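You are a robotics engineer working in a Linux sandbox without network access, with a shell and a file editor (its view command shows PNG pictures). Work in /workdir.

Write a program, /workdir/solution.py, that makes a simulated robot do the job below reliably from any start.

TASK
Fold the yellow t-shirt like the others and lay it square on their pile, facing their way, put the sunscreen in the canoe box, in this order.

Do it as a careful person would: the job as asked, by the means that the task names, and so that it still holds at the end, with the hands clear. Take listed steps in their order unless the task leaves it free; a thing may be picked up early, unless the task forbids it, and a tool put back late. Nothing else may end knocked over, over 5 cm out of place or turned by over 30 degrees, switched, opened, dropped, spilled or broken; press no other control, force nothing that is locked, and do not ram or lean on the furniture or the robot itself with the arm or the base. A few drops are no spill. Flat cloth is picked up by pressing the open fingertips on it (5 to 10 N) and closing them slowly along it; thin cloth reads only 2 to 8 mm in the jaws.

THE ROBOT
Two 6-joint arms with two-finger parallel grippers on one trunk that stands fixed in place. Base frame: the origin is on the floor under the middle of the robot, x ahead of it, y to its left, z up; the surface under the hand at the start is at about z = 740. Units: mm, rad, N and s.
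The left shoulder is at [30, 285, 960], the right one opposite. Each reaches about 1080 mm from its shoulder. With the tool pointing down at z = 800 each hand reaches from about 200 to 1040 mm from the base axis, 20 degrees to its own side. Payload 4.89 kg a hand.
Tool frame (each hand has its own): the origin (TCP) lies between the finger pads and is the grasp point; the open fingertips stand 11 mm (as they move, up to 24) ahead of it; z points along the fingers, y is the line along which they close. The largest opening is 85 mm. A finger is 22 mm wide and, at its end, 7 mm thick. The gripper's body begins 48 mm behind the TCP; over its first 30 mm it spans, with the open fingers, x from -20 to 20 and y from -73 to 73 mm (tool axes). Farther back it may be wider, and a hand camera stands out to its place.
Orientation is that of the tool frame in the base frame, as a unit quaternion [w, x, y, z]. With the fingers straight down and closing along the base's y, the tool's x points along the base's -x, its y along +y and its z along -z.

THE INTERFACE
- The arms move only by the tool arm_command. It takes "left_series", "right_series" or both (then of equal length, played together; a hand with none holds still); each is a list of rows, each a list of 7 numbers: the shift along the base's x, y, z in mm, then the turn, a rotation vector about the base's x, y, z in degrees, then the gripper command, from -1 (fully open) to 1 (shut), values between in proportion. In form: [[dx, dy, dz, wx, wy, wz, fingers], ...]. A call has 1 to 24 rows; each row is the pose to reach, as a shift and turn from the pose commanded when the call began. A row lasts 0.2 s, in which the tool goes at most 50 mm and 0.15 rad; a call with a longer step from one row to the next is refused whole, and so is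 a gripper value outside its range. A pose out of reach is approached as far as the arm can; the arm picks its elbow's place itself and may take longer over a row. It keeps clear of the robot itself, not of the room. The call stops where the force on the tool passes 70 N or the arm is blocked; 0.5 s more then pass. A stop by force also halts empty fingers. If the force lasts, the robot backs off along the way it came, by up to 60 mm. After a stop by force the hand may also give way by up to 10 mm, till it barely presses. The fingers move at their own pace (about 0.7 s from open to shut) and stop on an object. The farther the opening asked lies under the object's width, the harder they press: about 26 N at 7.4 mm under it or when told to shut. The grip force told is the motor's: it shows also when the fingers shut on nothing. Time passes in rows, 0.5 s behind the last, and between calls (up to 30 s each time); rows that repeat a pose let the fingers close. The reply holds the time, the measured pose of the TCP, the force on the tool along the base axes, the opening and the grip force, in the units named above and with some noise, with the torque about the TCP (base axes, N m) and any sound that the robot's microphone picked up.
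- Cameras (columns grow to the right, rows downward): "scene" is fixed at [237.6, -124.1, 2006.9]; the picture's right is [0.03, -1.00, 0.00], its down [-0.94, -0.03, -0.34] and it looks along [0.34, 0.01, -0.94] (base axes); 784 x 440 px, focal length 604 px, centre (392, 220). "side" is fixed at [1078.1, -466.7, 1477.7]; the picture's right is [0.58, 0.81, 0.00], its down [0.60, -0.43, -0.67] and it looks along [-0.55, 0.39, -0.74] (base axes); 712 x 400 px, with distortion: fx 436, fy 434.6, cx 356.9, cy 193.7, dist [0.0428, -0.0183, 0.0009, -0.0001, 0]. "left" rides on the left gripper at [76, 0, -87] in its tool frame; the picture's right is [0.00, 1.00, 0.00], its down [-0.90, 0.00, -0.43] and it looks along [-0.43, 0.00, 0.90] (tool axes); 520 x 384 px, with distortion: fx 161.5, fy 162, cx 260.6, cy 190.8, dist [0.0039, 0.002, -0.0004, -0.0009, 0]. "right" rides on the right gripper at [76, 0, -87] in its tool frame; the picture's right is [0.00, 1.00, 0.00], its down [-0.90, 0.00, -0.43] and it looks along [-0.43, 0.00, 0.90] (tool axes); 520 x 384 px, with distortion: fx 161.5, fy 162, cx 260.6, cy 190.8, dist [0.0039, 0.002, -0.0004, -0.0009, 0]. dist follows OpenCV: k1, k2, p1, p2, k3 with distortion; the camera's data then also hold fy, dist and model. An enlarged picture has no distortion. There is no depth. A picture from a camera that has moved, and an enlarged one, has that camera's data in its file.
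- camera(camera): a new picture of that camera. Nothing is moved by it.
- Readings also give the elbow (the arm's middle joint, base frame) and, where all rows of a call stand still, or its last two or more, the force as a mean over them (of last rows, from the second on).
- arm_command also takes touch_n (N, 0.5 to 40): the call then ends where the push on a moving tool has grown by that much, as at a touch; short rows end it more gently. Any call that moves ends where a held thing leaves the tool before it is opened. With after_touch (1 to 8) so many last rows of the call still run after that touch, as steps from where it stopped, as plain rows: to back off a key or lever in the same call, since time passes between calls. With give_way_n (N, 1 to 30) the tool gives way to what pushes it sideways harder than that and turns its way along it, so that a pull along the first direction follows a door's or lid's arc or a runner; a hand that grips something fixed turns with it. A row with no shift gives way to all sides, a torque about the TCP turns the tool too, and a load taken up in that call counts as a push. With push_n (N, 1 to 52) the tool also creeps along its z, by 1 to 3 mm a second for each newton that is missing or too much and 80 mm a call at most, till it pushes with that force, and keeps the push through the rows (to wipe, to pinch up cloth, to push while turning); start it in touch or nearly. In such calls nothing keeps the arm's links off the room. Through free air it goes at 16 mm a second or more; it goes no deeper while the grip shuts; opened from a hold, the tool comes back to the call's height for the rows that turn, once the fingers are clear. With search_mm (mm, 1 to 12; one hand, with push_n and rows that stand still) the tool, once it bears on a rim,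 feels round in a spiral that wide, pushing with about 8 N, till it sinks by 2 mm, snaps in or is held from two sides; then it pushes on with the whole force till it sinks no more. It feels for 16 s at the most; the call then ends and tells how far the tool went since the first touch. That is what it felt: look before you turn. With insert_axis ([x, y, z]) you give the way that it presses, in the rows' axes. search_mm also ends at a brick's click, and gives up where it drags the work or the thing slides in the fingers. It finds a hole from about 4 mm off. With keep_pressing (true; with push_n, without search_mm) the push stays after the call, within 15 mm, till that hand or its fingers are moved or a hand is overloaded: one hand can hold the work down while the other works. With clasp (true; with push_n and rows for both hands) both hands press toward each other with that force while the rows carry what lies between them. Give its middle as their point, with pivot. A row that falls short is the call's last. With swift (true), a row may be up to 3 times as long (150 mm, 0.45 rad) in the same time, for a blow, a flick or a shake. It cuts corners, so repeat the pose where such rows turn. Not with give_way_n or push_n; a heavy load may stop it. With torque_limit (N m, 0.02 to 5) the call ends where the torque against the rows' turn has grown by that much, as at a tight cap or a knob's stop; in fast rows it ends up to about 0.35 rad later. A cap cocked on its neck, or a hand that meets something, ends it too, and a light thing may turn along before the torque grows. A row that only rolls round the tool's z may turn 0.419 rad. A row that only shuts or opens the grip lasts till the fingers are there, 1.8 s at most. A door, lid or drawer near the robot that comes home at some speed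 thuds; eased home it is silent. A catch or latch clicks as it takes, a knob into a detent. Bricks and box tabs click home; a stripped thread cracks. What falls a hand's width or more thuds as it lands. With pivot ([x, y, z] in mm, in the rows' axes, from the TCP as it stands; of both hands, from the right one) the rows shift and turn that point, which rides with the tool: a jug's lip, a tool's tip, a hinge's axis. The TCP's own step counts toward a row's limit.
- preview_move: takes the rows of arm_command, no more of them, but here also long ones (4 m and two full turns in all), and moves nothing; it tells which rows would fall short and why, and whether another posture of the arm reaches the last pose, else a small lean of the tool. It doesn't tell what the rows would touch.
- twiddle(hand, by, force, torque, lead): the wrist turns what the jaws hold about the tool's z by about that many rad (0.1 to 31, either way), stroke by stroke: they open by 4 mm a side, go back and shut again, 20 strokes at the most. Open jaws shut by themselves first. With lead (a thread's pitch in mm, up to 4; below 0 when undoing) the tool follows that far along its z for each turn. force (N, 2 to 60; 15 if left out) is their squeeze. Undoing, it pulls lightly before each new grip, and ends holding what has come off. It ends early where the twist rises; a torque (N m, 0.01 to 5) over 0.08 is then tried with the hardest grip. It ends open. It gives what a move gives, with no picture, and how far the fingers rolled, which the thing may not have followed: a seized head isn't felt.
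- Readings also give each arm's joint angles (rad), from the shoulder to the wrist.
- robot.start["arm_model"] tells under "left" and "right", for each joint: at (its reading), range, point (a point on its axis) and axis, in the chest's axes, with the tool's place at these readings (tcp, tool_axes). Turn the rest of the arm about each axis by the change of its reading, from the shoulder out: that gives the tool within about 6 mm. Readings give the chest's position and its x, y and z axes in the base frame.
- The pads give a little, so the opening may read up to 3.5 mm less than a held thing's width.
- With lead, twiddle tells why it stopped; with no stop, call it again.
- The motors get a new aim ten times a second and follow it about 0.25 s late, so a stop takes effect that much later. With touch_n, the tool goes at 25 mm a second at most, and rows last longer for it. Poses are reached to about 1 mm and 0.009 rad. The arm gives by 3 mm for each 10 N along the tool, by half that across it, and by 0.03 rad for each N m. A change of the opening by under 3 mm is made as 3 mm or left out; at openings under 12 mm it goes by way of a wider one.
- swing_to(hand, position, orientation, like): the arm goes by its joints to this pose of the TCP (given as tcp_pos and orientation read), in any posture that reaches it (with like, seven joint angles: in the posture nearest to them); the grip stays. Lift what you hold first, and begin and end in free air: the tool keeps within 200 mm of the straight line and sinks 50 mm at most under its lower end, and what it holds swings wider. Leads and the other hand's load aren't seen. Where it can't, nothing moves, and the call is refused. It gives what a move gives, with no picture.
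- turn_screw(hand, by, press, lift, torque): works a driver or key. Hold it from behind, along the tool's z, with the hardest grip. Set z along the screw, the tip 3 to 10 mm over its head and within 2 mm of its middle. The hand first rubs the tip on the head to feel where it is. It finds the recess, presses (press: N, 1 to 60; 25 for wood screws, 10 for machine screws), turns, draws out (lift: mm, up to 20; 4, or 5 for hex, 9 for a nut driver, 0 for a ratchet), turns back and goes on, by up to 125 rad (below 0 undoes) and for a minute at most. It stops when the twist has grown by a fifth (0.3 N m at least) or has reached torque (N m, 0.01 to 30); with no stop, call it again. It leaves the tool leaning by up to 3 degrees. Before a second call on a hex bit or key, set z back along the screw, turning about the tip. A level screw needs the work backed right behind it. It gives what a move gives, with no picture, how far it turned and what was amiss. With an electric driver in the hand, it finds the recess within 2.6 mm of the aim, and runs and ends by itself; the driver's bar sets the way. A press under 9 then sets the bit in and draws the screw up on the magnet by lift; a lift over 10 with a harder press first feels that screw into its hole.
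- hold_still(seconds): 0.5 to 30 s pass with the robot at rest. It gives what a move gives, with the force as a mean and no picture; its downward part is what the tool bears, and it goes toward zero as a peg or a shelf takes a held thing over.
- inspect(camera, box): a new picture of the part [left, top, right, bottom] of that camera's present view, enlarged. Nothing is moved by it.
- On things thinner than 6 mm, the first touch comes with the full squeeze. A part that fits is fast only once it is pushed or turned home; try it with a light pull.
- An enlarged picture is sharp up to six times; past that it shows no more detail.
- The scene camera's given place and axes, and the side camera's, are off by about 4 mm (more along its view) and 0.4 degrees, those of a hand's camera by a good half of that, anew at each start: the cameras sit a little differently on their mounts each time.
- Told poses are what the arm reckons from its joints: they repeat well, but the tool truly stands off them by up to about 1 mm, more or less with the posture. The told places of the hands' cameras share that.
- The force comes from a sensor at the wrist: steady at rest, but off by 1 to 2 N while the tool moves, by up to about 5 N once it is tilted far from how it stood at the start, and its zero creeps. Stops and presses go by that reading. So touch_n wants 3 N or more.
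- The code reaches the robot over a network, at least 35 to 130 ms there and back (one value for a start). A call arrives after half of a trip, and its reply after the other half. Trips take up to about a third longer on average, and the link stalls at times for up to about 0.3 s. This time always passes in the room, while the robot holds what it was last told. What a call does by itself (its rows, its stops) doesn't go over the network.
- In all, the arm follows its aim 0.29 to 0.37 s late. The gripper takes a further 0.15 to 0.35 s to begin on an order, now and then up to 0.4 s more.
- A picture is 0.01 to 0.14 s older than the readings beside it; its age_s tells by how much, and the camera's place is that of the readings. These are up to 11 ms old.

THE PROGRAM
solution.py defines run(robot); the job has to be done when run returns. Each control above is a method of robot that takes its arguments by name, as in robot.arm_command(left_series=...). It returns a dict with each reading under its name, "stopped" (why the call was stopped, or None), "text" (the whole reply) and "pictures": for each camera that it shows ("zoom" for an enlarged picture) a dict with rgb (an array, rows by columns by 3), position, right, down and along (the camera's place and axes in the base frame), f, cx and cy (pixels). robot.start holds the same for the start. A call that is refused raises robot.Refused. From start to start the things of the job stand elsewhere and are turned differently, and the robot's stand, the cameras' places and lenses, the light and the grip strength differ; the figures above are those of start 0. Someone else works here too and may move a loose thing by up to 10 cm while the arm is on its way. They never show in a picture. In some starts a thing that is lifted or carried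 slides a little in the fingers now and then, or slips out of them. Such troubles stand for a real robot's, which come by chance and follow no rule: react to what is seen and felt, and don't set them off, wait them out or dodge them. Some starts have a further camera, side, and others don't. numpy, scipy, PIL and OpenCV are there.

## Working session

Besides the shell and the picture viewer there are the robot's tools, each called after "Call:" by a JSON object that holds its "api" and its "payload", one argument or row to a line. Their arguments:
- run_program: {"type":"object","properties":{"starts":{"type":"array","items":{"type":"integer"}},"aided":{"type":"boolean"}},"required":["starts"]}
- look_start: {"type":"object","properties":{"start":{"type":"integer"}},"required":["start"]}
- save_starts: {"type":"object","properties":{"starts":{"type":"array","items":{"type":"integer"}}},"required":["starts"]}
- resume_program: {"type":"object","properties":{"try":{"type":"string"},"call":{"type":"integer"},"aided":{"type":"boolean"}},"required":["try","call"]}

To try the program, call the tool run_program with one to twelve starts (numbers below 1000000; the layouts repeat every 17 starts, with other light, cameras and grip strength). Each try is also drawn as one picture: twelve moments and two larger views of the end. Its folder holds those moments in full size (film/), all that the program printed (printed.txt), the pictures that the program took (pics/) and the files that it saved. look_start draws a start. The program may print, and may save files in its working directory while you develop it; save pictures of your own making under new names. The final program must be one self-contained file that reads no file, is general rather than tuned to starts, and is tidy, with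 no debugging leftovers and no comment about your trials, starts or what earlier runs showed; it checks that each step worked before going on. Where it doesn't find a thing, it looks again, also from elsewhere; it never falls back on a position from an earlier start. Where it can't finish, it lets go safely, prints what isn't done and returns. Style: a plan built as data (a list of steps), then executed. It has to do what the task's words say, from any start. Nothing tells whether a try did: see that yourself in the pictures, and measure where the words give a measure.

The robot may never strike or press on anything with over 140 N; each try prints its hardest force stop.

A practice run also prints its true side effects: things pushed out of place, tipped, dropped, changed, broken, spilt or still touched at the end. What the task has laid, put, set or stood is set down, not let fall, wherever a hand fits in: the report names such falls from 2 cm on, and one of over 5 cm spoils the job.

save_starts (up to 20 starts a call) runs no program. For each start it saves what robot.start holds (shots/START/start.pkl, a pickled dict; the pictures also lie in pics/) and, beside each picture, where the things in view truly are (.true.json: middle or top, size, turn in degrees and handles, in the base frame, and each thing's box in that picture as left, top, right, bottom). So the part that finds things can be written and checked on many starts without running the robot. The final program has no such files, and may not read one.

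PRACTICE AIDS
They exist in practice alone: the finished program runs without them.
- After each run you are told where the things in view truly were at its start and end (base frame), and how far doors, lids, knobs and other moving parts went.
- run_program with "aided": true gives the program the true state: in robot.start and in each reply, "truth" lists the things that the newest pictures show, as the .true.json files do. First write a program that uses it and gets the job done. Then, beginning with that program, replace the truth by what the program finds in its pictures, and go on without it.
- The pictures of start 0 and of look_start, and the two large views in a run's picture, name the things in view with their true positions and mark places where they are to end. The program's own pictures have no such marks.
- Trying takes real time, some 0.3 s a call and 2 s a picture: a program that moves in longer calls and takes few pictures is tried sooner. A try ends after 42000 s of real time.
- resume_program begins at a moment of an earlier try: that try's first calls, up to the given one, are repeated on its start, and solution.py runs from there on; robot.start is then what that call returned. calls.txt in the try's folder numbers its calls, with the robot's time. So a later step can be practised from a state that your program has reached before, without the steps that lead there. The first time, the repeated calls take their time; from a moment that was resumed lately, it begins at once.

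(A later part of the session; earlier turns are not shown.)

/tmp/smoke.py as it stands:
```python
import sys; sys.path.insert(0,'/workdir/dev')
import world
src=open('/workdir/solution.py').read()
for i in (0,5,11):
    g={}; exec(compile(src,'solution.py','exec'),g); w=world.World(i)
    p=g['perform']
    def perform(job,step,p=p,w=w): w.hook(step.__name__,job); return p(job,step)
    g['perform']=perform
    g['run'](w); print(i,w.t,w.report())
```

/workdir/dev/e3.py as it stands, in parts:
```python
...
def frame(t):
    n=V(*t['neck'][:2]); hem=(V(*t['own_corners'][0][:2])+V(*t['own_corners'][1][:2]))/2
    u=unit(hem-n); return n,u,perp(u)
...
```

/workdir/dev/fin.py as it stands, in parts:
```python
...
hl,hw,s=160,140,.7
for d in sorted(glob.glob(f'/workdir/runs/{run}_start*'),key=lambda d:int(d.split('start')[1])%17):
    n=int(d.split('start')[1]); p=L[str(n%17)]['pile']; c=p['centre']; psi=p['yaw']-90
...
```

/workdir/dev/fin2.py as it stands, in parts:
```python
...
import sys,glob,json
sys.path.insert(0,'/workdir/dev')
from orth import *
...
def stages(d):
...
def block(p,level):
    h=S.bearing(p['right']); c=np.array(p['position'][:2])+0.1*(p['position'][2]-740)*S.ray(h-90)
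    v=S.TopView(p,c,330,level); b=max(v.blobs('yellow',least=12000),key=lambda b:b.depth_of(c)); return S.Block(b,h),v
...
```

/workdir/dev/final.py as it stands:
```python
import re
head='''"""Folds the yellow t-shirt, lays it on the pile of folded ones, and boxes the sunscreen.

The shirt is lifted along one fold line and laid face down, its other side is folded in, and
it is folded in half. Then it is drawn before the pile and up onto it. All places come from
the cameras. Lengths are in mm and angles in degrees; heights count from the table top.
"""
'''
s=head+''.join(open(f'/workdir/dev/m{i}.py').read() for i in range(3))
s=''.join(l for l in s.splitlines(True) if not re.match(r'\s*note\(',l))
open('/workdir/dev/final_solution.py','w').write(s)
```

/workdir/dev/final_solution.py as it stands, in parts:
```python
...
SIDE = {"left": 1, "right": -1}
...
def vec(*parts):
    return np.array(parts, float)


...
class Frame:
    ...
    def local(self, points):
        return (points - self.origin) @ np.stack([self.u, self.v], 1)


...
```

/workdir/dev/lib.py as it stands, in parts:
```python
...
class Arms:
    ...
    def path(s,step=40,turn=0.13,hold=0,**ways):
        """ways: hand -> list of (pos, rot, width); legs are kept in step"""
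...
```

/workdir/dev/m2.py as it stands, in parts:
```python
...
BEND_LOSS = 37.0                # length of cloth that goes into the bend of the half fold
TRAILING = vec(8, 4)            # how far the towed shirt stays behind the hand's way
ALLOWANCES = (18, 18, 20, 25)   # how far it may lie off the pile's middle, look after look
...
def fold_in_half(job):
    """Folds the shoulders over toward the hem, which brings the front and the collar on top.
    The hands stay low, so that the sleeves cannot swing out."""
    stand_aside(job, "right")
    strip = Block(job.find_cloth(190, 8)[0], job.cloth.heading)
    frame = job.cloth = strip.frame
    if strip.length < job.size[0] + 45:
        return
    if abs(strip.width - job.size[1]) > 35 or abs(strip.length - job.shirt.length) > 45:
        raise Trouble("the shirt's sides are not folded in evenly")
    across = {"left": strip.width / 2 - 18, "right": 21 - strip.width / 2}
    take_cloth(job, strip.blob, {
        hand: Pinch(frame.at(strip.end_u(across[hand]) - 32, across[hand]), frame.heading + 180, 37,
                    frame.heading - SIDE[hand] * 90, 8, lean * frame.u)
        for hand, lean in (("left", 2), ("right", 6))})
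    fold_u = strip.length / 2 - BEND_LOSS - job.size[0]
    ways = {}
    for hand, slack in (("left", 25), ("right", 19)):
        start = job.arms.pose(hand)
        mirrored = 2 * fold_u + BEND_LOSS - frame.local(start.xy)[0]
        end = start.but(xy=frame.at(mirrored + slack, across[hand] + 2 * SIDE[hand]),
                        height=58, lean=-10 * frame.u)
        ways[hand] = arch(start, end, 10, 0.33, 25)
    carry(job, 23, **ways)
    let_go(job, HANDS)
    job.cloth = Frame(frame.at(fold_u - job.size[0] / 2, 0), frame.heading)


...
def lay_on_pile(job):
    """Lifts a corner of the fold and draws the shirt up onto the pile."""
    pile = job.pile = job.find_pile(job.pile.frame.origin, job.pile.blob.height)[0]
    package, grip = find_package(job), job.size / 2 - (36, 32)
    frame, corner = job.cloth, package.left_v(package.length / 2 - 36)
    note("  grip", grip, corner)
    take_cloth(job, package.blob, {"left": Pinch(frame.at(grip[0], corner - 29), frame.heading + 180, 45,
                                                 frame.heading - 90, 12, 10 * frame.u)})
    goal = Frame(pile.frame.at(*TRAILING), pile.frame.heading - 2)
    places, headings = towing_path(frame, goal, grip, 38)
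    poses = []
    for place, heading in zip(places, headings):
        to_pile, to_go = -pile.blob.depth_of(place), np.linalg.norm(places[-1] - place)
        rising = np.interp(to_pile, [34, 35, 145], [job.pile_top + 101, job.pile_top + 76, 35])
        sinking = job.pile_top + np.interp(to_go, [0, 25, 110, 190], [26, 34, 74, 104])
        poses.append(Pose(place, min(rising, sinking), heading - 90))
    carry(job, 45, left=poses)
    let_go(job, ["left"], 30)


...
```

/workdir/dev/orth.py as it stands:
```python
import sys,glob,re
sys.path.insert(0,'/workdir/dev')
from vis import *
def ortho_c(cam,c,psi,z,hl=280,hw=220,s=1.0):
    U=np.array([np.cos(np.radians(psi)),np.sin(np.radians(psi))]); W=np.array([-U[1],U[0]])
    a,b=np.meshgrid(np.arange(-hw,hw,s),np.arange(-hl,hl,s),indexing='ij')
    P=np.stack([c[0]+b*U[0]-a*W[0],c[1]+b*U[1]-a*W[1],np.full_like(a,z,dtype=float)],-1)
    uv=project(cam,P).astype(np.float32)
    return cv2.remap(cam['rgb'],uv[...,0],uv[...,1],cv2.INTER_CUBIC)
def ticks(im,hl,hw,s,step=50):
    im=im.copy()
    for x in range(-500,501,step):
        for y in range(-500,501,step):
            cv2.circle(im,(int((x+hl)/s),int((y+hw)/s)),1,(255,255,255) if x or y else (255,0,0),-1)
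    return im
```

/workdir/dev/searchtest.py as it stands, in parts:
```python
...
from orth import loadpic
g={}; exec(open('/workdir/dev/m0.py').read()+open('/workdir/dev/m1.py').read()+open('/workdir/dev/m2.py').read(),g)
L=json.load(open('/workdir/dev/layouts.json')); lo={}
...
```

View /tmp/a.png

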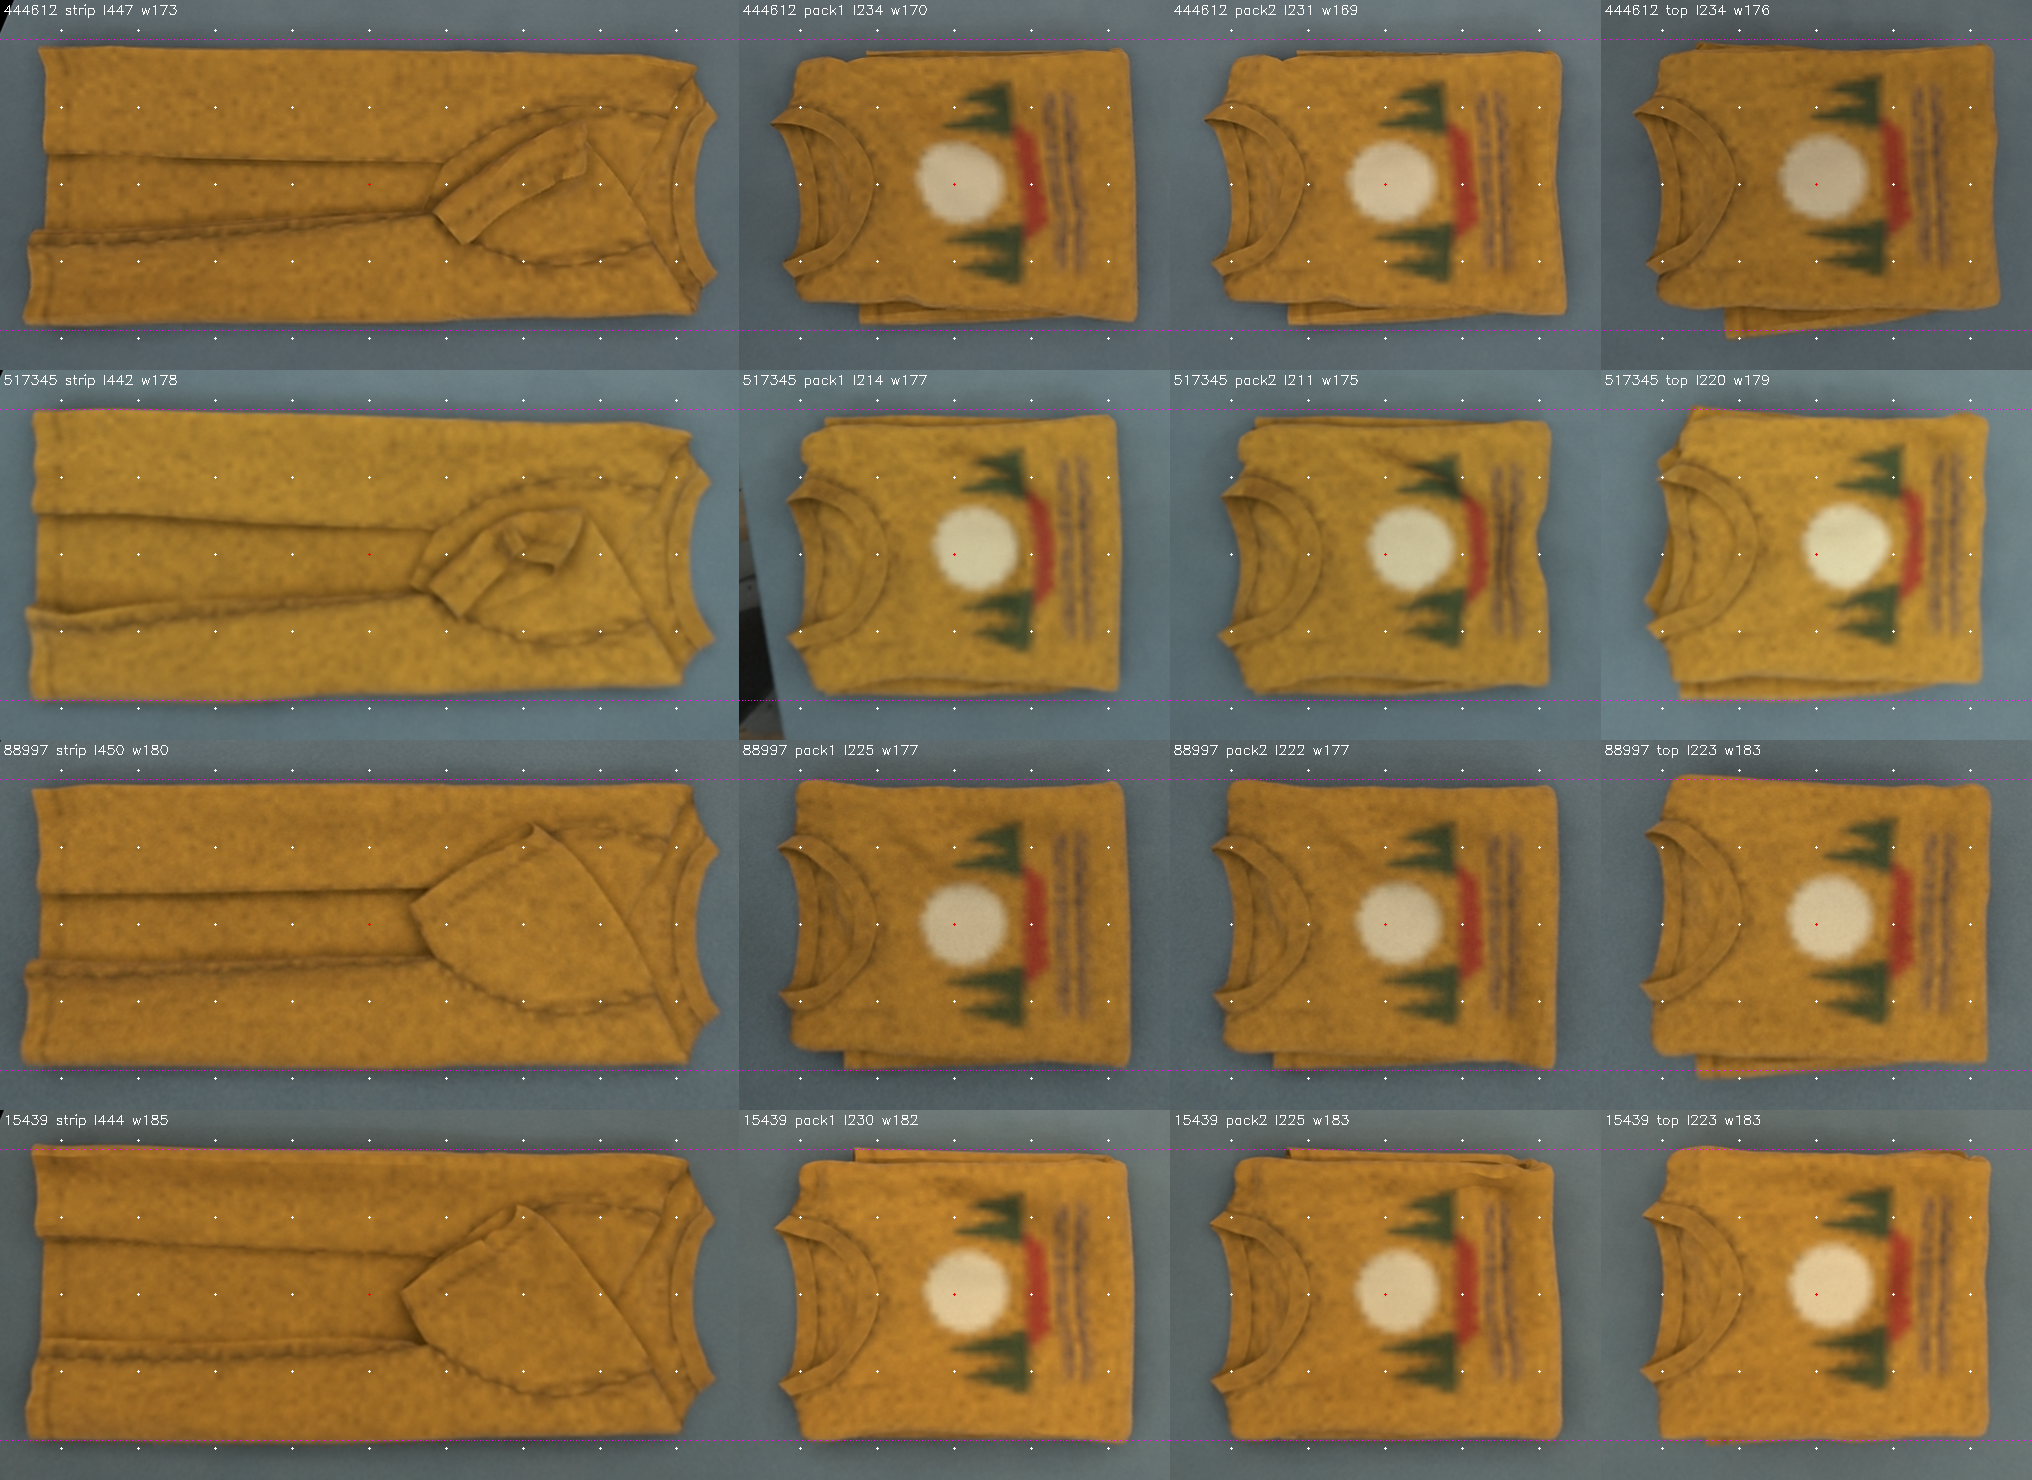

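```bash
cd /workdir; cat > dev/fin3.py <<'E'
import sys; sys.path.insert(0,'/workdir/dev')
from fin2 import *
def edges(B,u0,w=6):
    u,v=B.frame.local(B.blob.outline).T; m=abs(u-u0)<w
    return v[m].max(),v[m].min()
R=[]
for run in sys.argv[1:]:
  for d in sorted(glob.glob(f'/workdir/runs/{run}_start*'),key=lambda d:int(d.split('start')[1])%17):
    st=stages(d)
    try:
        B,_=block(st['strip'],8); h,m,sh=edges(B,-200),edges(B,0),edges(B,170)
        row=[h[0]-h[1],m[0]-m[1],sh[0]-sh[1]]
        for k,lv in (('pack1',22),('pack2',22),('top',60)):
            B,_=block(st[k],lv); a=edges(B,-B.length/2+32,4); b=edges(B,-B.length/2+68,8)
            row+=[b[0]-a[0],a[1]-b[1]]
        row+=[B.length,B.width]
    except Exception as e: print(d,e); continue
    R.append(row); print(d.split('/')[-1].ljust(18),'L%2d'%(int(d.split('start')[1])%17),'strip %4d %4d %4d | p1 L%4d R%4d | p2 L%4d R%4d | top L%4d R%4d | %d x %d'%tuple(row))
print(np.mean(R,0).round(1)); print(np.std(R,0).round(1))
E
python dev/fin3.py 019 020 024; python dev/fin2.py 024 121023,730290,452768,697467
```

```text
019_start695674    L 0 strip  184  183  180 | p1 L   8 R  -5 | p2 L   7 R  -6 | top L   2 R   0 | 223 x 183
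019_start286281    L 1 strip  186  191  184 | p1 L  11 R   6 | p2 L  11 R   6 | top L   2 R   8 | 223 x 191
019_start828123    L 2 strip  186  186  180 | p1 L   2 R   7 | p2 L   2 R   6 | top L  -2 R  12 | 224 x 187
019_start401136    L 4 strip  186  183  178 | p1 L   6 R   4 | p2 L   6 R   5 | top L   1 R   8 | 233 x 184
019_start887626    L 5 strip  183  183  176 | p1 L  12 R  -3 | p2 L  13 R  -4 | top L   0 R  -3 | 227 x 185
019_start770939    L 6 strip  189  189  184 | p1 L   4 R   3 | p2 L   4 R   3 | top L   0 R   5 | 221 x 187
019_start939242    L 9 strip  177  185  182 | p1 L   1 R   4 | p2 L  -1 R   4 | top L  -1 R   5 | 232 x 181
019_start826023    L10 strip  187  185  179 | p1 L  11 R  -4 | p2 L   3 R  -3 | top L  -1 R  -2 | 222 x 181
019_start728138    L11 strip  182  182  178 | p1 L   2 R  -3 | p2 L   3 R  -2 | top L   0 R   5 | 230 x 183
019_start592226    L14 strip  183  182  179 | p1 L   0 R   5 | p2 L  -1 R   5 | top L  -2 R   3 | 222 x 190
019_start34015     L15 strip  181  177  170 | p1 L   6 R   0 | p2 L   7 R   0 | top L   1 R   3 | 233 x 181
019_start937957    L16 strip  185  185  180 | p1 L   6 R   1 | p2 L   6 R   1 | top L   3 R   1 | 229 x 188
020_start885564    L 0 strip  188  191  186 | p1 L   0 R   5 | p2 L   0 R   5 | top L  -3 R   5 | 225 x 194
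020_start640986    L 1 strip  187  189  187 | p1 L   5 R   4 | p2 L   3 R   4 | top L   2 R   4 | 233 x 185
020_start917441    L 2 strip  182  184  176 | p1 L   5 R   0 | p2 L   6 R  -4 | top L  -1 R   3 | 222 x 180
020_start91463     L 3 strip  181  182  181 | p1 L   6 R   7 | p2 L   5 R   7 | top L  -2 R   7 | 223 x 190
020_start542084    L 5 strip  178  181  176 | p1 L  11 R   0 | p2 L   9 R   0 | top L  -3 R   4 | 231 x 175
020_start850891    L 7 strip  188  187  181 | p1 L   6 R  -5 | p2 L   6 R  -6 | top L   0 R   0 | 224 x 182
020_start293173    L 8 strip  185  178  178 | p1 L   7 R  12 | p2 L   7 R  11 | top L   0 R  12 | 231 x 179
020_start42731     L10 strip  180  187  178 | p1 L  -4 R   1 | p2 L  -6 R  20 | top L  -2 R   9 | 219 x 187
020_start2205      L12 strip  180  185  178 | p1 L   2 R   2 | p2 L   2 R   3 | top L   0 R   8 | 224 x 179
020_start163893    L13 strip  190  191  183 | p1 L   7 R   1 | p2 L   6 R   0 | top L  -2 R   4 | 223 x 188
020_start740160    L14 strip  180  176  171 | p1 L   3 R  11 | p2 L   2 R  10 | top L   0 R  12 | 226 x 174
020_start655110    L15 strip  180  177  176 | p1 L  -1 R   2 | p2 L  -2 R   1 | top L   0 R   0 | 219 x 177
024_start121023    L 0 strip  185  188  185 | p1 L   2 R  23 | p2 L   1 R  19 | top L   0 R  12 | 223 x 182
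024_start517345    L 1 strip  185  178  169 | p1 L   1 R   0 | p2 L   1 R   0 | top L  -3 R   0 | 220 x 179
024_start88997     L 2 strip  178  183  180 | p1 L  -4 R  11 | p2 L  -4 R  10 | top L  -1 R   1 | 223 x 183
024_start15439     L 3 strip  188  187  180 | p1 L   7 R  -2 | p2 L   5 R   0 | top L  -1 R   2 | 223 x 183
024_start730290    L 4 strip  187  190  181 | p1 L   6 R   8 | p2 L   5 R   9 | top L   3 R   8 | 234 x 184
024_start359623    L 5 strip  180  186  180 | p1 L   1 R   1 | p2 L   1 R   1 | top L   1 R   8 | 227 x 181
024_start883343    L 6 strip  185  191  185 | p1 L   7 R  -2 | p2 L   6 R  -3 | top L  -2 R  -2 | 222 x 184
024_start452768    L 7 strip  185  185  182 | p1 L   0 R   6 | p2 L   0 R   6 | top L  -2 R   1 | 229 x 180
024_start697467    L 8 strip  187  189  183 | p1 L   8 R   1 | p2 L   8 R   2 | top L  -1 R   0 | 227 x 186
024_start898187    L 9 strip  179  180  175 | p1 L  13 R  17 | p2 L   5 R  16 | top L   0 R  13 | 225 x 182
024_start204775    L10 strip  184  184  181 | p1 L  -4 R  10 | p2 L  -6 R  12 | top L   0 R   8 | 221 x 182
024_start444612    L11 strip  178  176  168 | p1 L   3 R  14 | p2 L   2 R  15 | top L   3 R  19 | 234 x 176
[184.  184.8 179.7   4.7   4.2   3.7   4.5  -0.4   5.3 226.2 183.6]
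[3.5 4.4 4.6 4.7 6.5 4.6 6.9 2.1 5.2 4.5 4.4]
```

View /tmp/a.png

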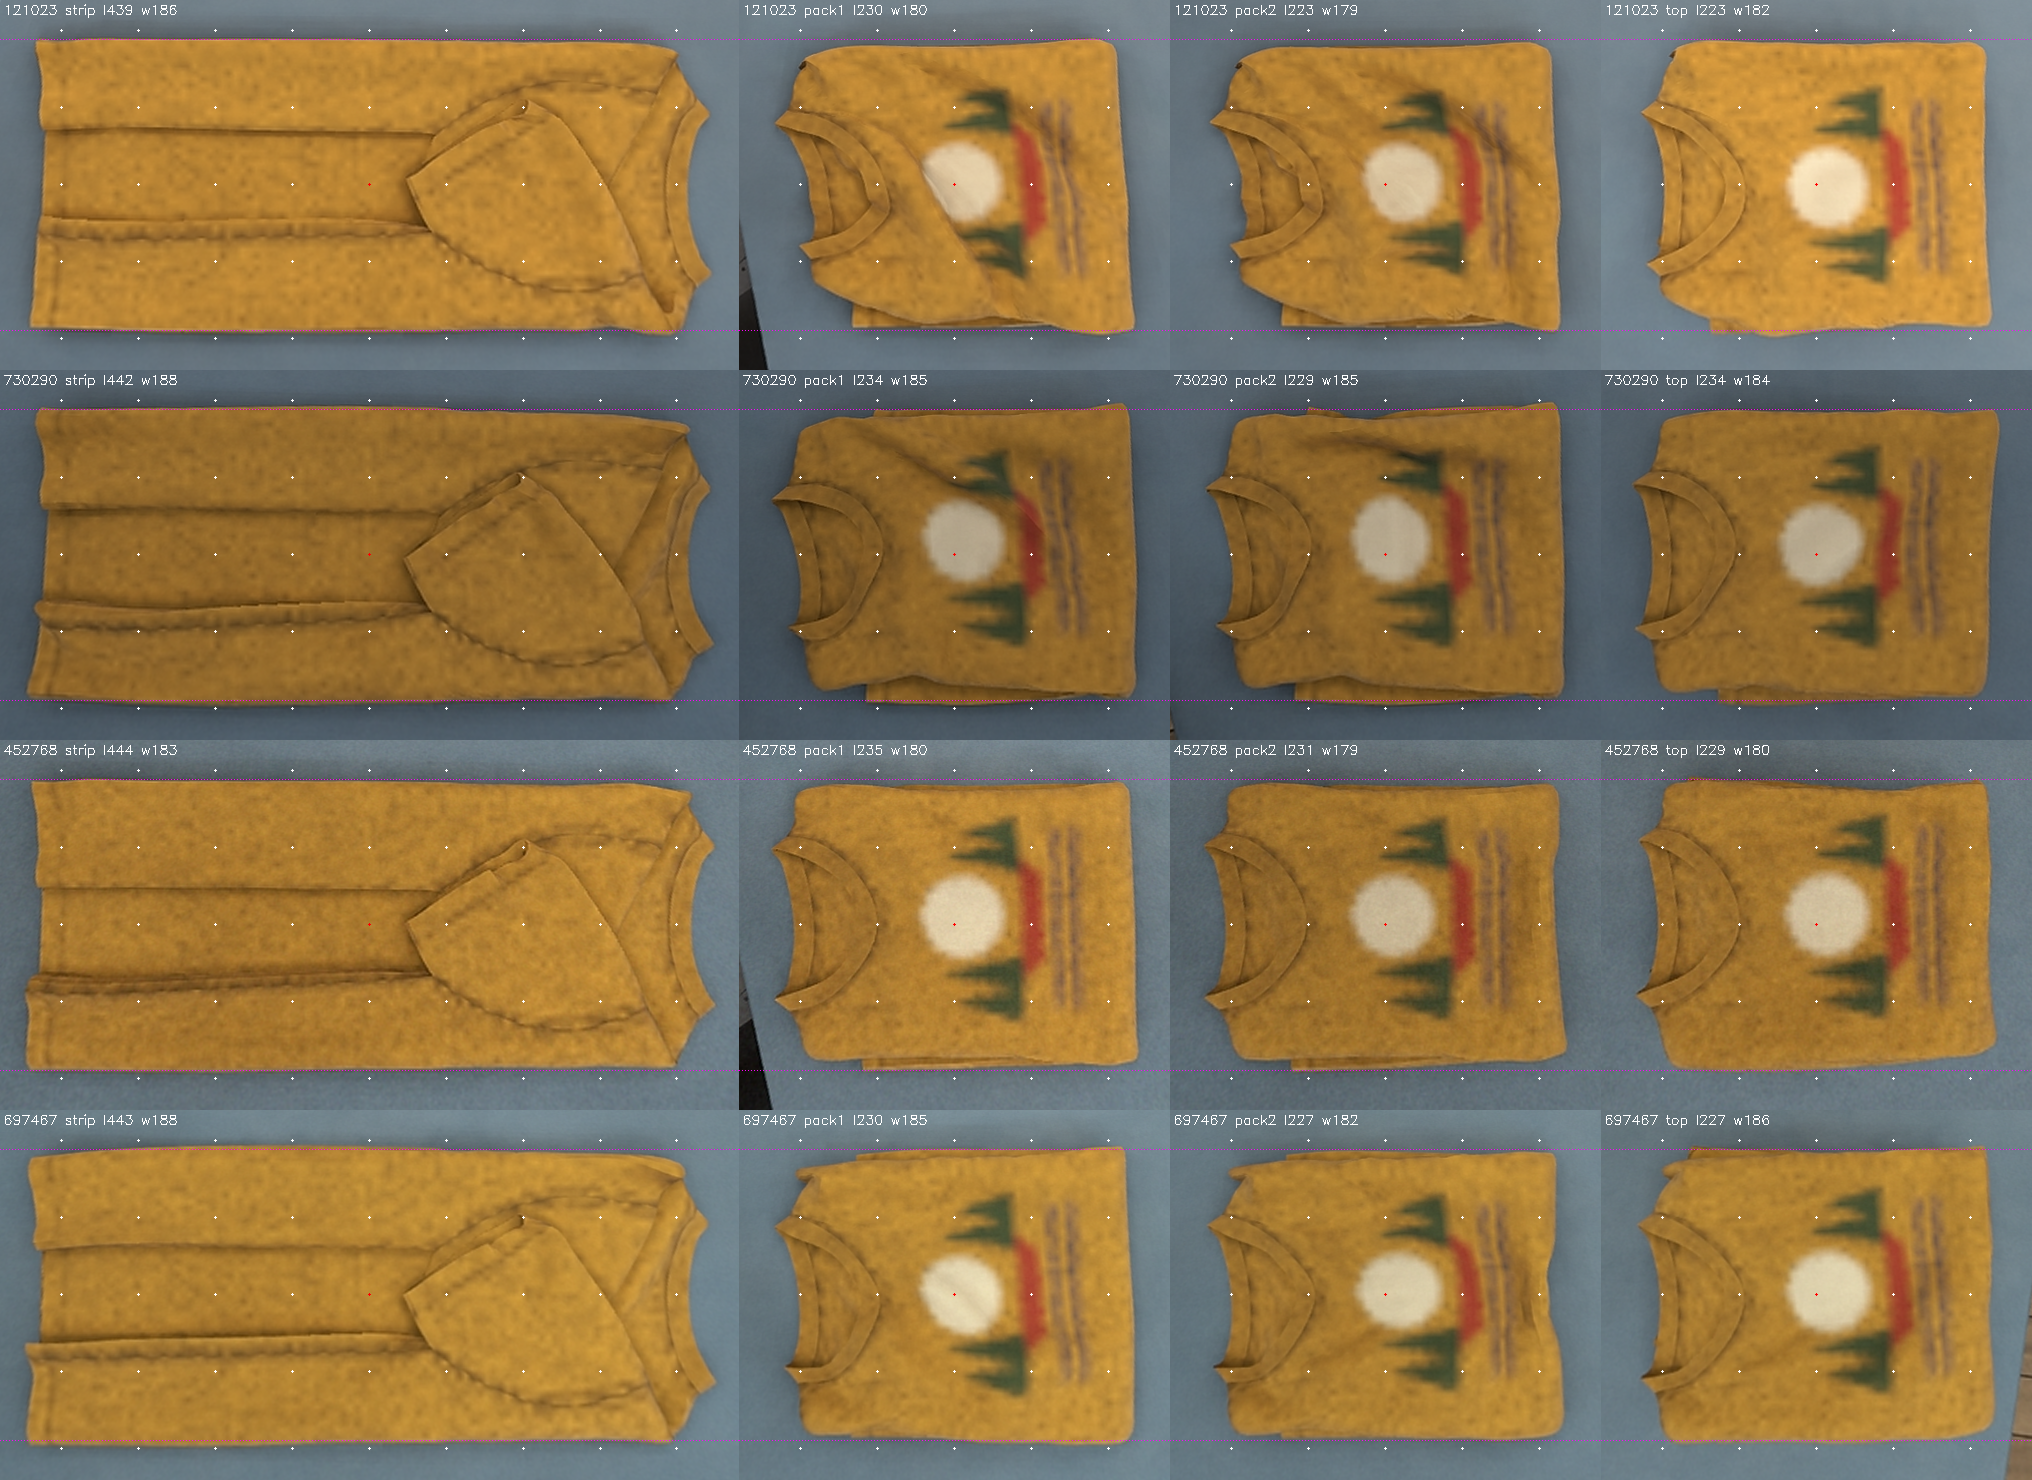

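```bash
cd /workdir; cp solution.py dev/final_024.py; cp dev/m2.py dev/m2_024.py; python - <<'E'
def sub(f,a,b):
    s=open(f).read(); assert s.count(a)==1,(f,a,s.count(a)); open(f,'w').write(s.replace(a,b))
f='dev/m2.py'
sub(f,'''    for hand, slack in (("left", 25), ("right", 19)):
''','''    for hand, slack in (("left", 25), ("right", 19)):
''')
sub(f,'''across[hand] + 2 * SIDE[hand]),''','''across[hand] + 2 * SIDE[hand] - SHEAR),''')
sub(f,'''TRAILING = vec(8, 4) ''','''SHEAR = 4.0                     # how far the lower half shifts to the right on the way up the pile
TRAILING = vec(8, 4) ''')
sub(f,'''pile.frame.heading - 2)''','''pile.frame.heading - 3)''')
E
python dev/final.py; diff dev/final_024.py dev/final_solution.py; cp dev/final_solution.py solution.py; python /tmp/smoke.py; python - <<'E'
import random
random.seed(77)
print([17*random.randrange(20,58000)+l for l in (0,1,2,4,8,9,11)])
E
```

```text
621a622
> SHEAR = 4.0                     # how far the lower half shifts to the right on the way up the pile
730c731
<         end = start.but(xy=frame.at(mirrored + slack, across[hand] + 2 * SIDE[hand]),
---
>         end = start.but(xy=frame.at(mirrored + slack, across[hand] + 2 * SIDE[hand] - SHEAR),
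794c795
<     goal = Frame(pile.frame.at(*TRAILING), pile.frame.heading - 2)
---
>     goal = Frame(pile.frame.at(*TRAILING), pile.frame.heading - 3)
The shirt lies folded on the pile, and the sunscreen is in the canoe box.
0 147.20000000000007 {}
The shirt lies folded on the pile, and the sunscreen is in the canoe box.
5 149.4 {('fold_in_half', 'gap'): (26.24, 'w1w2/w1w2')}
The shirt lies folded on the pile, and the sunscreen is in the canoe box.
11 146.80000000000007 {('fold_in_half', 'gap'): (19.78, 'w0w1/w1w2')}
[890630, 281895, 363428, 220171, 268268, 215501, 916770]
```

Call:
{"api": "run_program", "payload": {
  "starts": [890630,281895,363428,220171,268268,215501,916770,200952,387783,663609,199850,308600]
}}

```text
start 890630: the program ran to its end; ended at 186 s after 96 calls; force stops 0; side effects: none; picture: runs/025_start890630/film.png
truly, at the start (base frame, mm): yellow t-shirt middle [712.0, 75.0, 742.0], its own corners (two of the hem, then the upper outer ends) [[932.0, -106.0, 742.0], [954.0, 226.0, 742.0], [614.0, 335.0, 743.0], [581.0, -169.0, 743.0]], the middle of its top edge [509.0, 89.0, 742.0], 100% lying open; sunscreen middle [809.0, -384.0, 789.0], turned 96.0 degrees; camp box top [642.0, -328.0, 744.0], turned 67.0 degrees; canoe box middle [642.0, -328.0, 767.0], turned 67.0 degrees; folded yellow t-shirt middle [720.0, 508.0, 771.0], turned 103.0 degrees
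truly, at the end (base frame, mm): yellow t-shirt middle [729.0, 507.0, 795.0], its own corners (two of the hem, then the upper outer ends) [[641.0, 455.0, 789.0], [647.0, 511.0, 788.0], [691.0, 449.0, 809.0], [762.0, 507.0, 790.0]], the middle of its top edge [620.0, 471.0, 783.0], 26% lying open; sunscreen middle [646.0, -327.0, 793.0], turned 95.0 degrees; camp box top [642.0, -328.0, 744.0], turned 67.0 degrees; canoe box middle [642.0, -328.0, 767.0], turned 67.0 degrees; folded yellow t-shirt middle [720.0, 508.0, 771.0], turned 103.0 degrees; folded yellow t-shirt middle [721.0, 499.0, 750.0], turned 100.0 degrees
The shirt lies folded on the pile, and the sunscreen is in the canoe box.

start 281895: the program ran to its end; ended at 118 s after 52 calls; force stops 0; side effects: none; picture: runs/025_start281895/film.png
truly, at the start (base frame, mm): yellow t-shirt middle [757.0, 36.0, 742.0], its own corners (two of the hem, then the upper outer ends) [[993.0, -125.0, 742.0], [984.0, 208.0, 742.0], [636.0, 285.0, 743.0], [649.0, -219.0, 743.0]], the middle of its top edge [554.0, 31.0, 742.0], 100% lying open; sunscreen middle [861.0, -320.0, 789.0], turned 175.0 degrees; camp box top [640.0, -336.0, 744.0], turned 116.0 degrees; canoe box middle [640.0, -336.0, 767.0], turned 116.0 degrees
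truly, at the end (base frame, mm): yellow t-shirt middle [538.0, 161.0, 755.0], its own corners (two of the hem, then the upper outer ends) [[355.0, 147.0, 753.0], [377.0, 215.0, 756.0], [575.0, 116.0, 789.0], [592.0, 166.0, 745.0]], the middle of its top edge [558.0, 167.0, 779.0], 34% lying open; sunscreen middle [861.0, -320.0, 789.0], turned 175.0 degrees; camp box top [640.0, -336.0, 744.0], turned 116.0 degrees; folded yellow t-shirt middle [827.0, 484.0, 771.0], turned 98.0 degrees; folded yellow t-shirt middle [827.0, 475.0, 750.0], turned 96.0 degrees
Could not fold the shirt in half: the left hand did not get through (stopped in row 15 (right hand): the held thing left the tool; the commanded pose is now the measured one).
Not done: fold the shirt in half; line the shirt up with the pile; lay the shirt on the pile; square it up with the pile; put the sunscreen in the canoe box.

start 363428: the program ran to its end; ended at 187 s after 95 calls; force stops 0; side effects: none; picture: runs/025_start363428/film.png
truly, at the start (base frame, mm): yellow t-shirt middle [623.0, 131.0, 742.0], its own corners (two of the hem, then the upper outer ends) [[851.0, -40.0, 742.0], [858.0, 293.0, 742.0], [513.0, 386.0, 743.0], [503.0, -119.0, 743.0]], the middle of its top edge [420.0, 135.0, 742.0], 100% lying open; sunscreen middle [871.0, -297.0, 789.0], turned -50.0 degrees; camp box top [648.0, -282.0, 744.0], turned 84.0 degrees; canoe box middle [648.0, -282.0, 767.0], turned 84.0 degrees; folded yellow t-shirt middle [732.0, 560.0, 771.0], turned 109.0 degrees; folded yellow t-shirt middle [734.0, 554.0, 750.0], turned 106.0 degrees
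truly, at the end (base frame, mm): yellow t-shirt middle [746.0, 565.0, 794.0], its own corners (two of the hem, then the upper outer ends) [[667.0, 522.0, 792.0], [658.0, 575.0, 788.0], [724.0, 506.0, 796.0], [734.0, 583.0, 786.0]], the middle of its top edge [633.0, 528.0, 783.0], 28% lying open; sunscreen middle [650.0, -285.0, 793.0], turned -50.0 degrees; camp box top [648.0, -282.0, 744.0], turned 84.0 degrees; canoe box middle [648.0, -282.0, 767.0], turned 84.0 degrees; folded yellow t-shirt middle [732.0, 560.0, 771.0], turned 109.0 degrees; folded yellow t-shirt middle [734.0, 554.0, 750.0], turned 106.0 degrees
The shirt lies folded on the pile, and the sunscreen is in the canoe box.

start 220171: the program ran to its end; ended at 187 s after 96 calls; force stops 0; side effects: none; picture: runs/025_start220171/film.png
truly, at the start (base frame, mm): yellow t-shirt middle [677.0, 131.0, 742.0], its own corners (two of the hem, then the upper outer ends) [[900.0, -46.0, 742.0], [916.0, 286.0, 742.0], [575.0, 389.0, 743.0], [550.0, -115.0, 743.0]], the middle of its top edge [474.0, 141.0, 742.0], 100% lying open; sunscreen middle [798.0, -317.0, 789.0], turned -120.0 degrees; camp box top [640.0, -203.0, 744.0], turned 79.0 degrees; canoe box middle [640.0, -203.0, 767.0], turned 79.0 degrees; folded yellow t-shirt middle [686.0, 573.0, 771.0], turned 77.0 degrees
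truly, at the end (base frame, mm): yellow t-shirt middle [692.0, 564.0, 794.0], its own corners (two of the hem, then the upper outer ends) [[599.0, 537.0, 789.0], [634.0, 597.0, 788.0], [626.0, 528.0, 797.0], [697.0, 551.0, 788.0]], the middle of its top edge [576.0, 581.0, 783.0], 28% lying open; sunscreen middle [640.0, -203.0, 793.0], turned -121.0 degrees; camp box top [640.0, -203.0, 744.0], turned 79.0 degrees; canoe box middle [640.0, -203.0, 767.0], turned 79.0 degrees; folded yellow t-shirt middle [686.0, 573.0, 771.0], turned 77.0 degrees; folded yellow t-shirt middle [687.0, 572.0, 750.0], turned 75.0 degrees
The shirt lies folded on the pile, and the sunscreen is in the canoe box.

start 268268: the program ran to its end; ended at 189 s after 96 calls; force stops 0; side effects: none; picture: runs/025_start268268/film.png
truly, at the start (base frame, mm): yellow t-shirt middle [659.0, 127.0, 742.0], its own corners (two of the hem, then the upper outer ends) [[887.0, -45.0, 742.0], [894.0, 288.0, 742.0], [550.0, 382.0, 743.0], [539.0, -123.0, 743.0]], the middle of its top edge [456.0, 132.0, 742.0], 100% lying open; sunscreen middle [814.0, -218.0, 789.0], turned -75.0 degrees; camp box top [642.0, -264.0, 744.0], turned 53.0 degrees; canoe box middle [642.0, -264.0, 767.0], turned 53.0 degrees; folded yellow t-shirt middle [775.0, 550.0, 771.0], turned 96.0 degrees; folded yellow t-shirt middle [775.0, 543.0, 750.0], turned 93.0 degrees
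truly, at the end (base frame, mm): yellow t-shirt middle [787.0, 543.0, 793.0], its own corners (two of the hem, then the upper outer ends) [[695.0, 489.0, 790.0], [701.0, 553.0, 790.0], [756.0, 487.0, 796.0], [768.0, 594.0, 790.0]], the middle of its top edge [678.0, 517.0, 784.0], 27% lying open; sunscreen middle [640.0, -260.0, 793.0], turned -75.0 degrees; camp box top [642.0, -264.0, 744.0], turned 53.0 degrees; canoe box middle [642.0, -264.0, 767.0], turned 53.0 degrees; folded yellow t-shirt middle [775.0, 550.0, 771.0], turned 95.0 degrees; folded yellow t-shirt middle [775.0, 543.0, 750.0], turned 93.0 degrees
The shirt lies folded on the pile, and the sunscreen is in the canoe box.

start 215501: the program ran to its end; ended at 188 s after 95 calls; force stops 0; side effects: none; picture: runs/025_start215501/film.png
truly, at the start (base frame, mm): yellow t-shirt middle [782.0, 145.0, 742.0], its own corners (two of the hem, then the upper outer ends) [[1013.0, -22.0, 742.0], [1013.0, 311.0, 742.0], [667.0, 397.0, 743.0], [667.0, -107.0, 743.0]], the middle of its top edge [579.0, 145.0, 742.0], 100% lying open; sunscreen middle [878.0, -295.0, 789.0], turned 168.0 degrees; camp box top [702.0, -264.0, 744.0], turned 80.0 degrees; canoe box middle [702.0, -264.0, 767.0], turned 80.0 degrees
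truly, at the end (base frame, mm): yellow t-shirt middle [760.0, 533.0, 793.0], its own corners (two of the hem, then the upper outer ends) [[662.0, 511.0, 791.0], [677.0, 566.0, 792.0], [701.0, 523.0, 793.0], [775.0, 546.0, 786.0]], the middle of its top edge [653.0, 566.0, 783.0], 29% lying open; sunscreen middle [707.0, -263.0, 793.0], turned 168.0 degrees; camp box top [702.0, -264.0, 744.0], turned 80.0 degrees; canoe box middle [702.0, -264.0, 767.0], turned 80.0 degrees; folded yellow t-shirt middle [759.0, 538.0, 771.0], turned 76.0 degrees; folded yellow t-shirt middle [761.0, 536.0, 750.0], turned 73.0 degrees
The shirt lies folded on the pile, and the sunscreen is in the canoe box.

start 916770: the program ran to its end; ended at 196 s after 100 calls; force stops 0; side effects: none; picture: runs/025_start916770/film.png
truly, at the start (base frame, mm): yellow t-shirt middle [682.0, 145.0, 742.0], its own corners (two of the hem, then the upper outer ends) [[913.0, -22.0, 742.0], [913.0, 311.0, 742.0], [567.0, 397.0, 743.0], [567.0, -107.0, 743.0]], the middle of its top edge [479.0, 145.0, 742.0], 100% lying open; sunscreen middle [885.0, -176.0, 789.0], turned 127.0 degrees; camp box top [643.0, -234.0, 744.0], turned 78.0 degrees; canoe box middle [643.0, -234.0, 767.0], turned 78.0 degrees; folded yellow t-shirt middle [769.0, 512.0, 771.0], turned 84.0 degrees; folded yellow t-shirt middle [770.0, 514.0, 750.0], turned 81.0 degrees
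truly, at the end (base frame, mm): yellow t-shirt middle [778.0, 506.0, 794.0], its own corners (two of the hem, then the upper outer ends) [[688.0, 474.0, 792.0], [704.0, 549.0, 792.0], [725.0, 468.0, 807.0], [767.0, 505.0, 791.0]], the middle of its top edge [664.0, 514.0, 783.0], 28% lying open; sunscreen middle [641.0, -232.0, 793.0], turned 126.0 degrees; camp box top [643.0, -234.0, 744.0], turned 78.0 degrees; canoe box middle [643.0, -234.0, 767.0], turned 78.0 degrees; folded yellow t-shirt middle [769.0, 512.0, 771.0], turned 83.0 degrees; folded yellow t-shirt middle [770.0, 514.0, 750.0], turned 81.0 degrees
The shirt lies folded on the pile, and the sunscreen is in the canoe box.

start 200952: the program ran to its end; ended at 191 s after 95 calls; force stops 0; side effects: none; picture: runs/025_start200952/film.png
truly, at the start (base frame, mm): yellow t-shirt middle [752.0, 120.0, 742.0], its own corners (two of the hem, then the upper outer ends) [[975.0, -58.0, 742.0], [992.0, 275.0, 742.0], [650.0, 378.0, 743.0], [625.0, -126.0, 743.0]], the middle of its top edge [549.0, 131.0, 742.0], 100% lying open; sunscreen middle [898.0, -146.0, 789.0], turned -101.0 degrees; camp box top [782.0, -200.0, 744.0], turned 93.0 degrees; canoe box middle [782.0, -200.0, 767.0], turned 93.0 degrees; folded yellow t-shirt middle [749.0, 552.0, 771.0], turned 81.0 degrees; folded yellow t-shirt middle [751.0, 554.0, 750.0], turned 78.0 degrees
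truly, at the end (base frame, mm): yellow t-shirt middle [754.0, 546.0, 794.0], its own corners (two of the hem, then the upper outer ends) [[654.0, 523.0, 792.0], [668.0, 588.0, 789.0], [702.0, 505.0, 799.0], [774.0, 558.0, 793.0]], the middle of its top edge [638.0, 556.0, 785.0], 27% lying open; sunscreen middle [783.0, -201.0, 793.0], turned -101.0 degrees; camp box top [782.0, -200.0, 744.0], turned 93.0 degrees; canoe box middle [782.0, -200.0, 767.0], turned 93.0 degrees; folded yellow t-shirt middle [756.0, 556.0, 771.0], turned 80.0 degrees; folded yellow t-shirt middle [751.0, 554.0, 750.0], turned 78.0 degrees
The shirt lies folded on the pile, and the sunscreen is in the canoe box.

start 387783: the program ran to its end; ended at 183 s after 95 calls; force stops 0; side effects: none; picture: runs/025_start387783/film.png
truly, at the start (base frame, mm): yellow t-shirt middle [721.0, 121.0, 742.0], its own corners (two of the hem, then the upper outer ends) [[961.0, -33.0, 742.0], [943.0, 299.0, 742.0], [593.0, 367.0, 743.0], [620.0, -137.0, 743.0]], the middle of its top edge [518.0, 110.0, 742.0], 100% lying open; sunscreen middle [915.0, -194.0, 789.0], turned 93.0 degrees; camp box top [713.0, -243.0, 744.0], turned 86.0 degrees; folded yellow t-shirt middle [775.0, 541.0, 771.0], turned 86.0 degrees; folded yellow t-shirt middle [777.0, 542.0, 750.0], turned 83.0 degrees; canoe box middle [713.0, -243.0, 767.0], turned 86.0 degrees
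truly, at the end (base frame, mm): yellow t-shirt middle [791.0, 536.0, 794.0], its own corners (two of the hem, then the upper outer ends) [[701.0, 499.0, 791.0], [724.0, 567.0, 788.0], [740.0, 483.0, 795.0], [773.0, 510.0, 786.0]], the middle of its top edge [671.0, 544.0, 783.0], 28% lying open; sunscreen middle [714.0, -241.0, 793.0], turned 94.0 degrees; camp box top [713.0, -243.0, 744.0], turned 86.0 degrees; canoe box middle [713.0, -243.0, 767.0], turned 86.0 degrees; folded yellow t-shirt middle [775.0, 541.0, 771.0], turned 86.0 degrees; folded yellow t-shirt middle [777.0, 542.0, 750.0], turned 83.0 degrees
The shirt lies folded on the pile, and the sunscreen is in the canoe box.

start 663609: the program ran to its end; ended at 188 s after 95 calls; force stops 0; side effects: none; picture: runs/025_start663609/film.png
truly, at the start (base frame, mm): yellow t-shirt middle [621.0, 131.0, 742.0], its own corners (two of the hem, then the upper outer ends) [[853.0, -35.0, 742.0], [852.0, 298.0, 742.0], [505.0, 383.0, 743.0], [507.0, -122.0, 743.0]], the middle of its top edge [418.0, 130.0, 742.0], 100% lying open; sunscreen middle [790.0, -114.0, 789.0], turned 151.0 degrees; camp box top [562.0, -265.0, 744.0], turned 116.0 degrees; canoe box middle [562.0, -265.0, 767.0], turned 116.0 degrees
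truly, at the end (base frame, mm): yellow t-shirt middle [763.0, 573.0, 794.0], its own corners (two of the hem, then the upper outer ends) [[676.0, 592.0, 791.0], [709.0, 638.0, 788.0], [700.0, 555.0, 800.0], [764.0, 558.0, 790.0]], the middle of its top edge [658.0, 624.0, 783.0], 28% lying open; sunscreen middle [561.0, -266.0, 793.0], turned 151.0 degrees; camp box top [562.0, -265.0, 744.0], turned 116.0 degrees; canoe box middle [562.0, -265.0, 767.0], turned 116.0 degrees; folded yellow t-shirt middle [752.0, 578.0, 771.0], turned 63.0 degrees; folded yellow t-shirt middle [753.0, 569.0, 750.0], turned 61.0 degrees
The shirt lies folded on the pile, and the sunscreen is in the canoe box.

start 199850: the program ran to its end; ended at 188 s after 96 calls; force stops 0; side effects: none; picture: runs/025_start199850/film.png
truly, at the start (base frame, mm): yellow t-shirt middle [778.0, 130.0, 742.0], its own corners (two of the hem, then the upper outer ends) [[1003.0, -45.0, 742.0], [1015.0, 288.0, 742.0], [672.0, 387.0, 743.0], [654.0, -118.0, 743.0]], the middle of its top edge [575.0, 138.0, 742.0], 100% lying open; sunscreen middle [800.0, -82.0, 789.0], turned 87.0 degrees; camp box top [928.0, -329.0, 744.0], turned 95.0 degrees; folded yellow t-shirt middle [742.0, 559.0, 771.0], turned 103.0 degrees; folded yellow t-shirt middle [743.0, 550.0, 750.0], turned 100.0 degrees
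truly, at the end (base frame, mm): yellow t-shirt middle [764.0, 555.0, 794.0], its own corners (two of the hem, then the upper outer ends) [[685.0, 500.0, 792.0], [675.0, 569.0, 794.0], [736.0, 495.0, 797.0], [787.0, 564.0, 786.0]], the middle of its top edge [650.0, 515.0, 784.0], 28% lying open; sunscreen middle [925.0, -327.0, 793.0], turned 86.0 degrees; camp box top [928.0, -329.0, 744.0], turned 95.0 degrees; canoe box middle [928.0, -329.0, 767.0], turned 95.0 degrees; folded yellow t-shirt middle [742.0, 559.0, 771.0], turned 103.0 degrees; folded yellow t-shirt middle [743.0, 550.0, 750.0], turned 100.0 degrees
The shirt lies folded on the pile, and the sunscreen is in the canoe box.

start 308600: the program ran to its end; ended at 193 s after 100 calls; force stops 0; side effects: none; picture: runs/025_start308600/film.png
truly, at the start (base frame, mm): yellow t-shirt middle [634.0, 132.0, 742.0], its own corners (two of the hem, then the upper outer ends) [[874.0, -23.0, 742.0], [857.0, 310.0, 742.0], [507.0, 378.0, 743.0], [532.0, -126.0, 743.0]], the middle of its top edge [431.0, 121.0, 742.0], 100% lying open; sunscreen middle [864.0, -102.0, 789.0], turned -129.0 degrees; camp box top [673.0, -278.0, 744.0], turned 109.0 degrees; canoe box middle [673.0, -278.0, 767.0], turned 109.0 degrees
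truly, at the end (base frame, mm): yellow t-shirt middle [783.0, 512.0, 793.0], its own corners (two of the hem, then the upper outer ends) [[688.0, 490.0, 791.0], [710.0, 571.0, 794.0], [736.0, 473.0, 797.0], [766.0, 513.0, 793.0]], the middle of its top edge [672.0, 535.0, 783.0], 28% lying open; sunscreen middle [679.0, -278.0, 793.0], turned -130.0 degrees; camp box top [673.0, -278.0, 744.0], turned 109.0 degrees; canoe box middle [673.0, -278.0, 767.0], turned 109.0 degrees; folded yellow t-shirt middle [774.0, 521.0, 771.0], turned 79.0 degrees; folded yellow t-shirt middle [776.0, 522.0, 750.0], turned 77.0 degrees
The shirt lies folded on the pile, and the sunscreen is in the canoe box.
```

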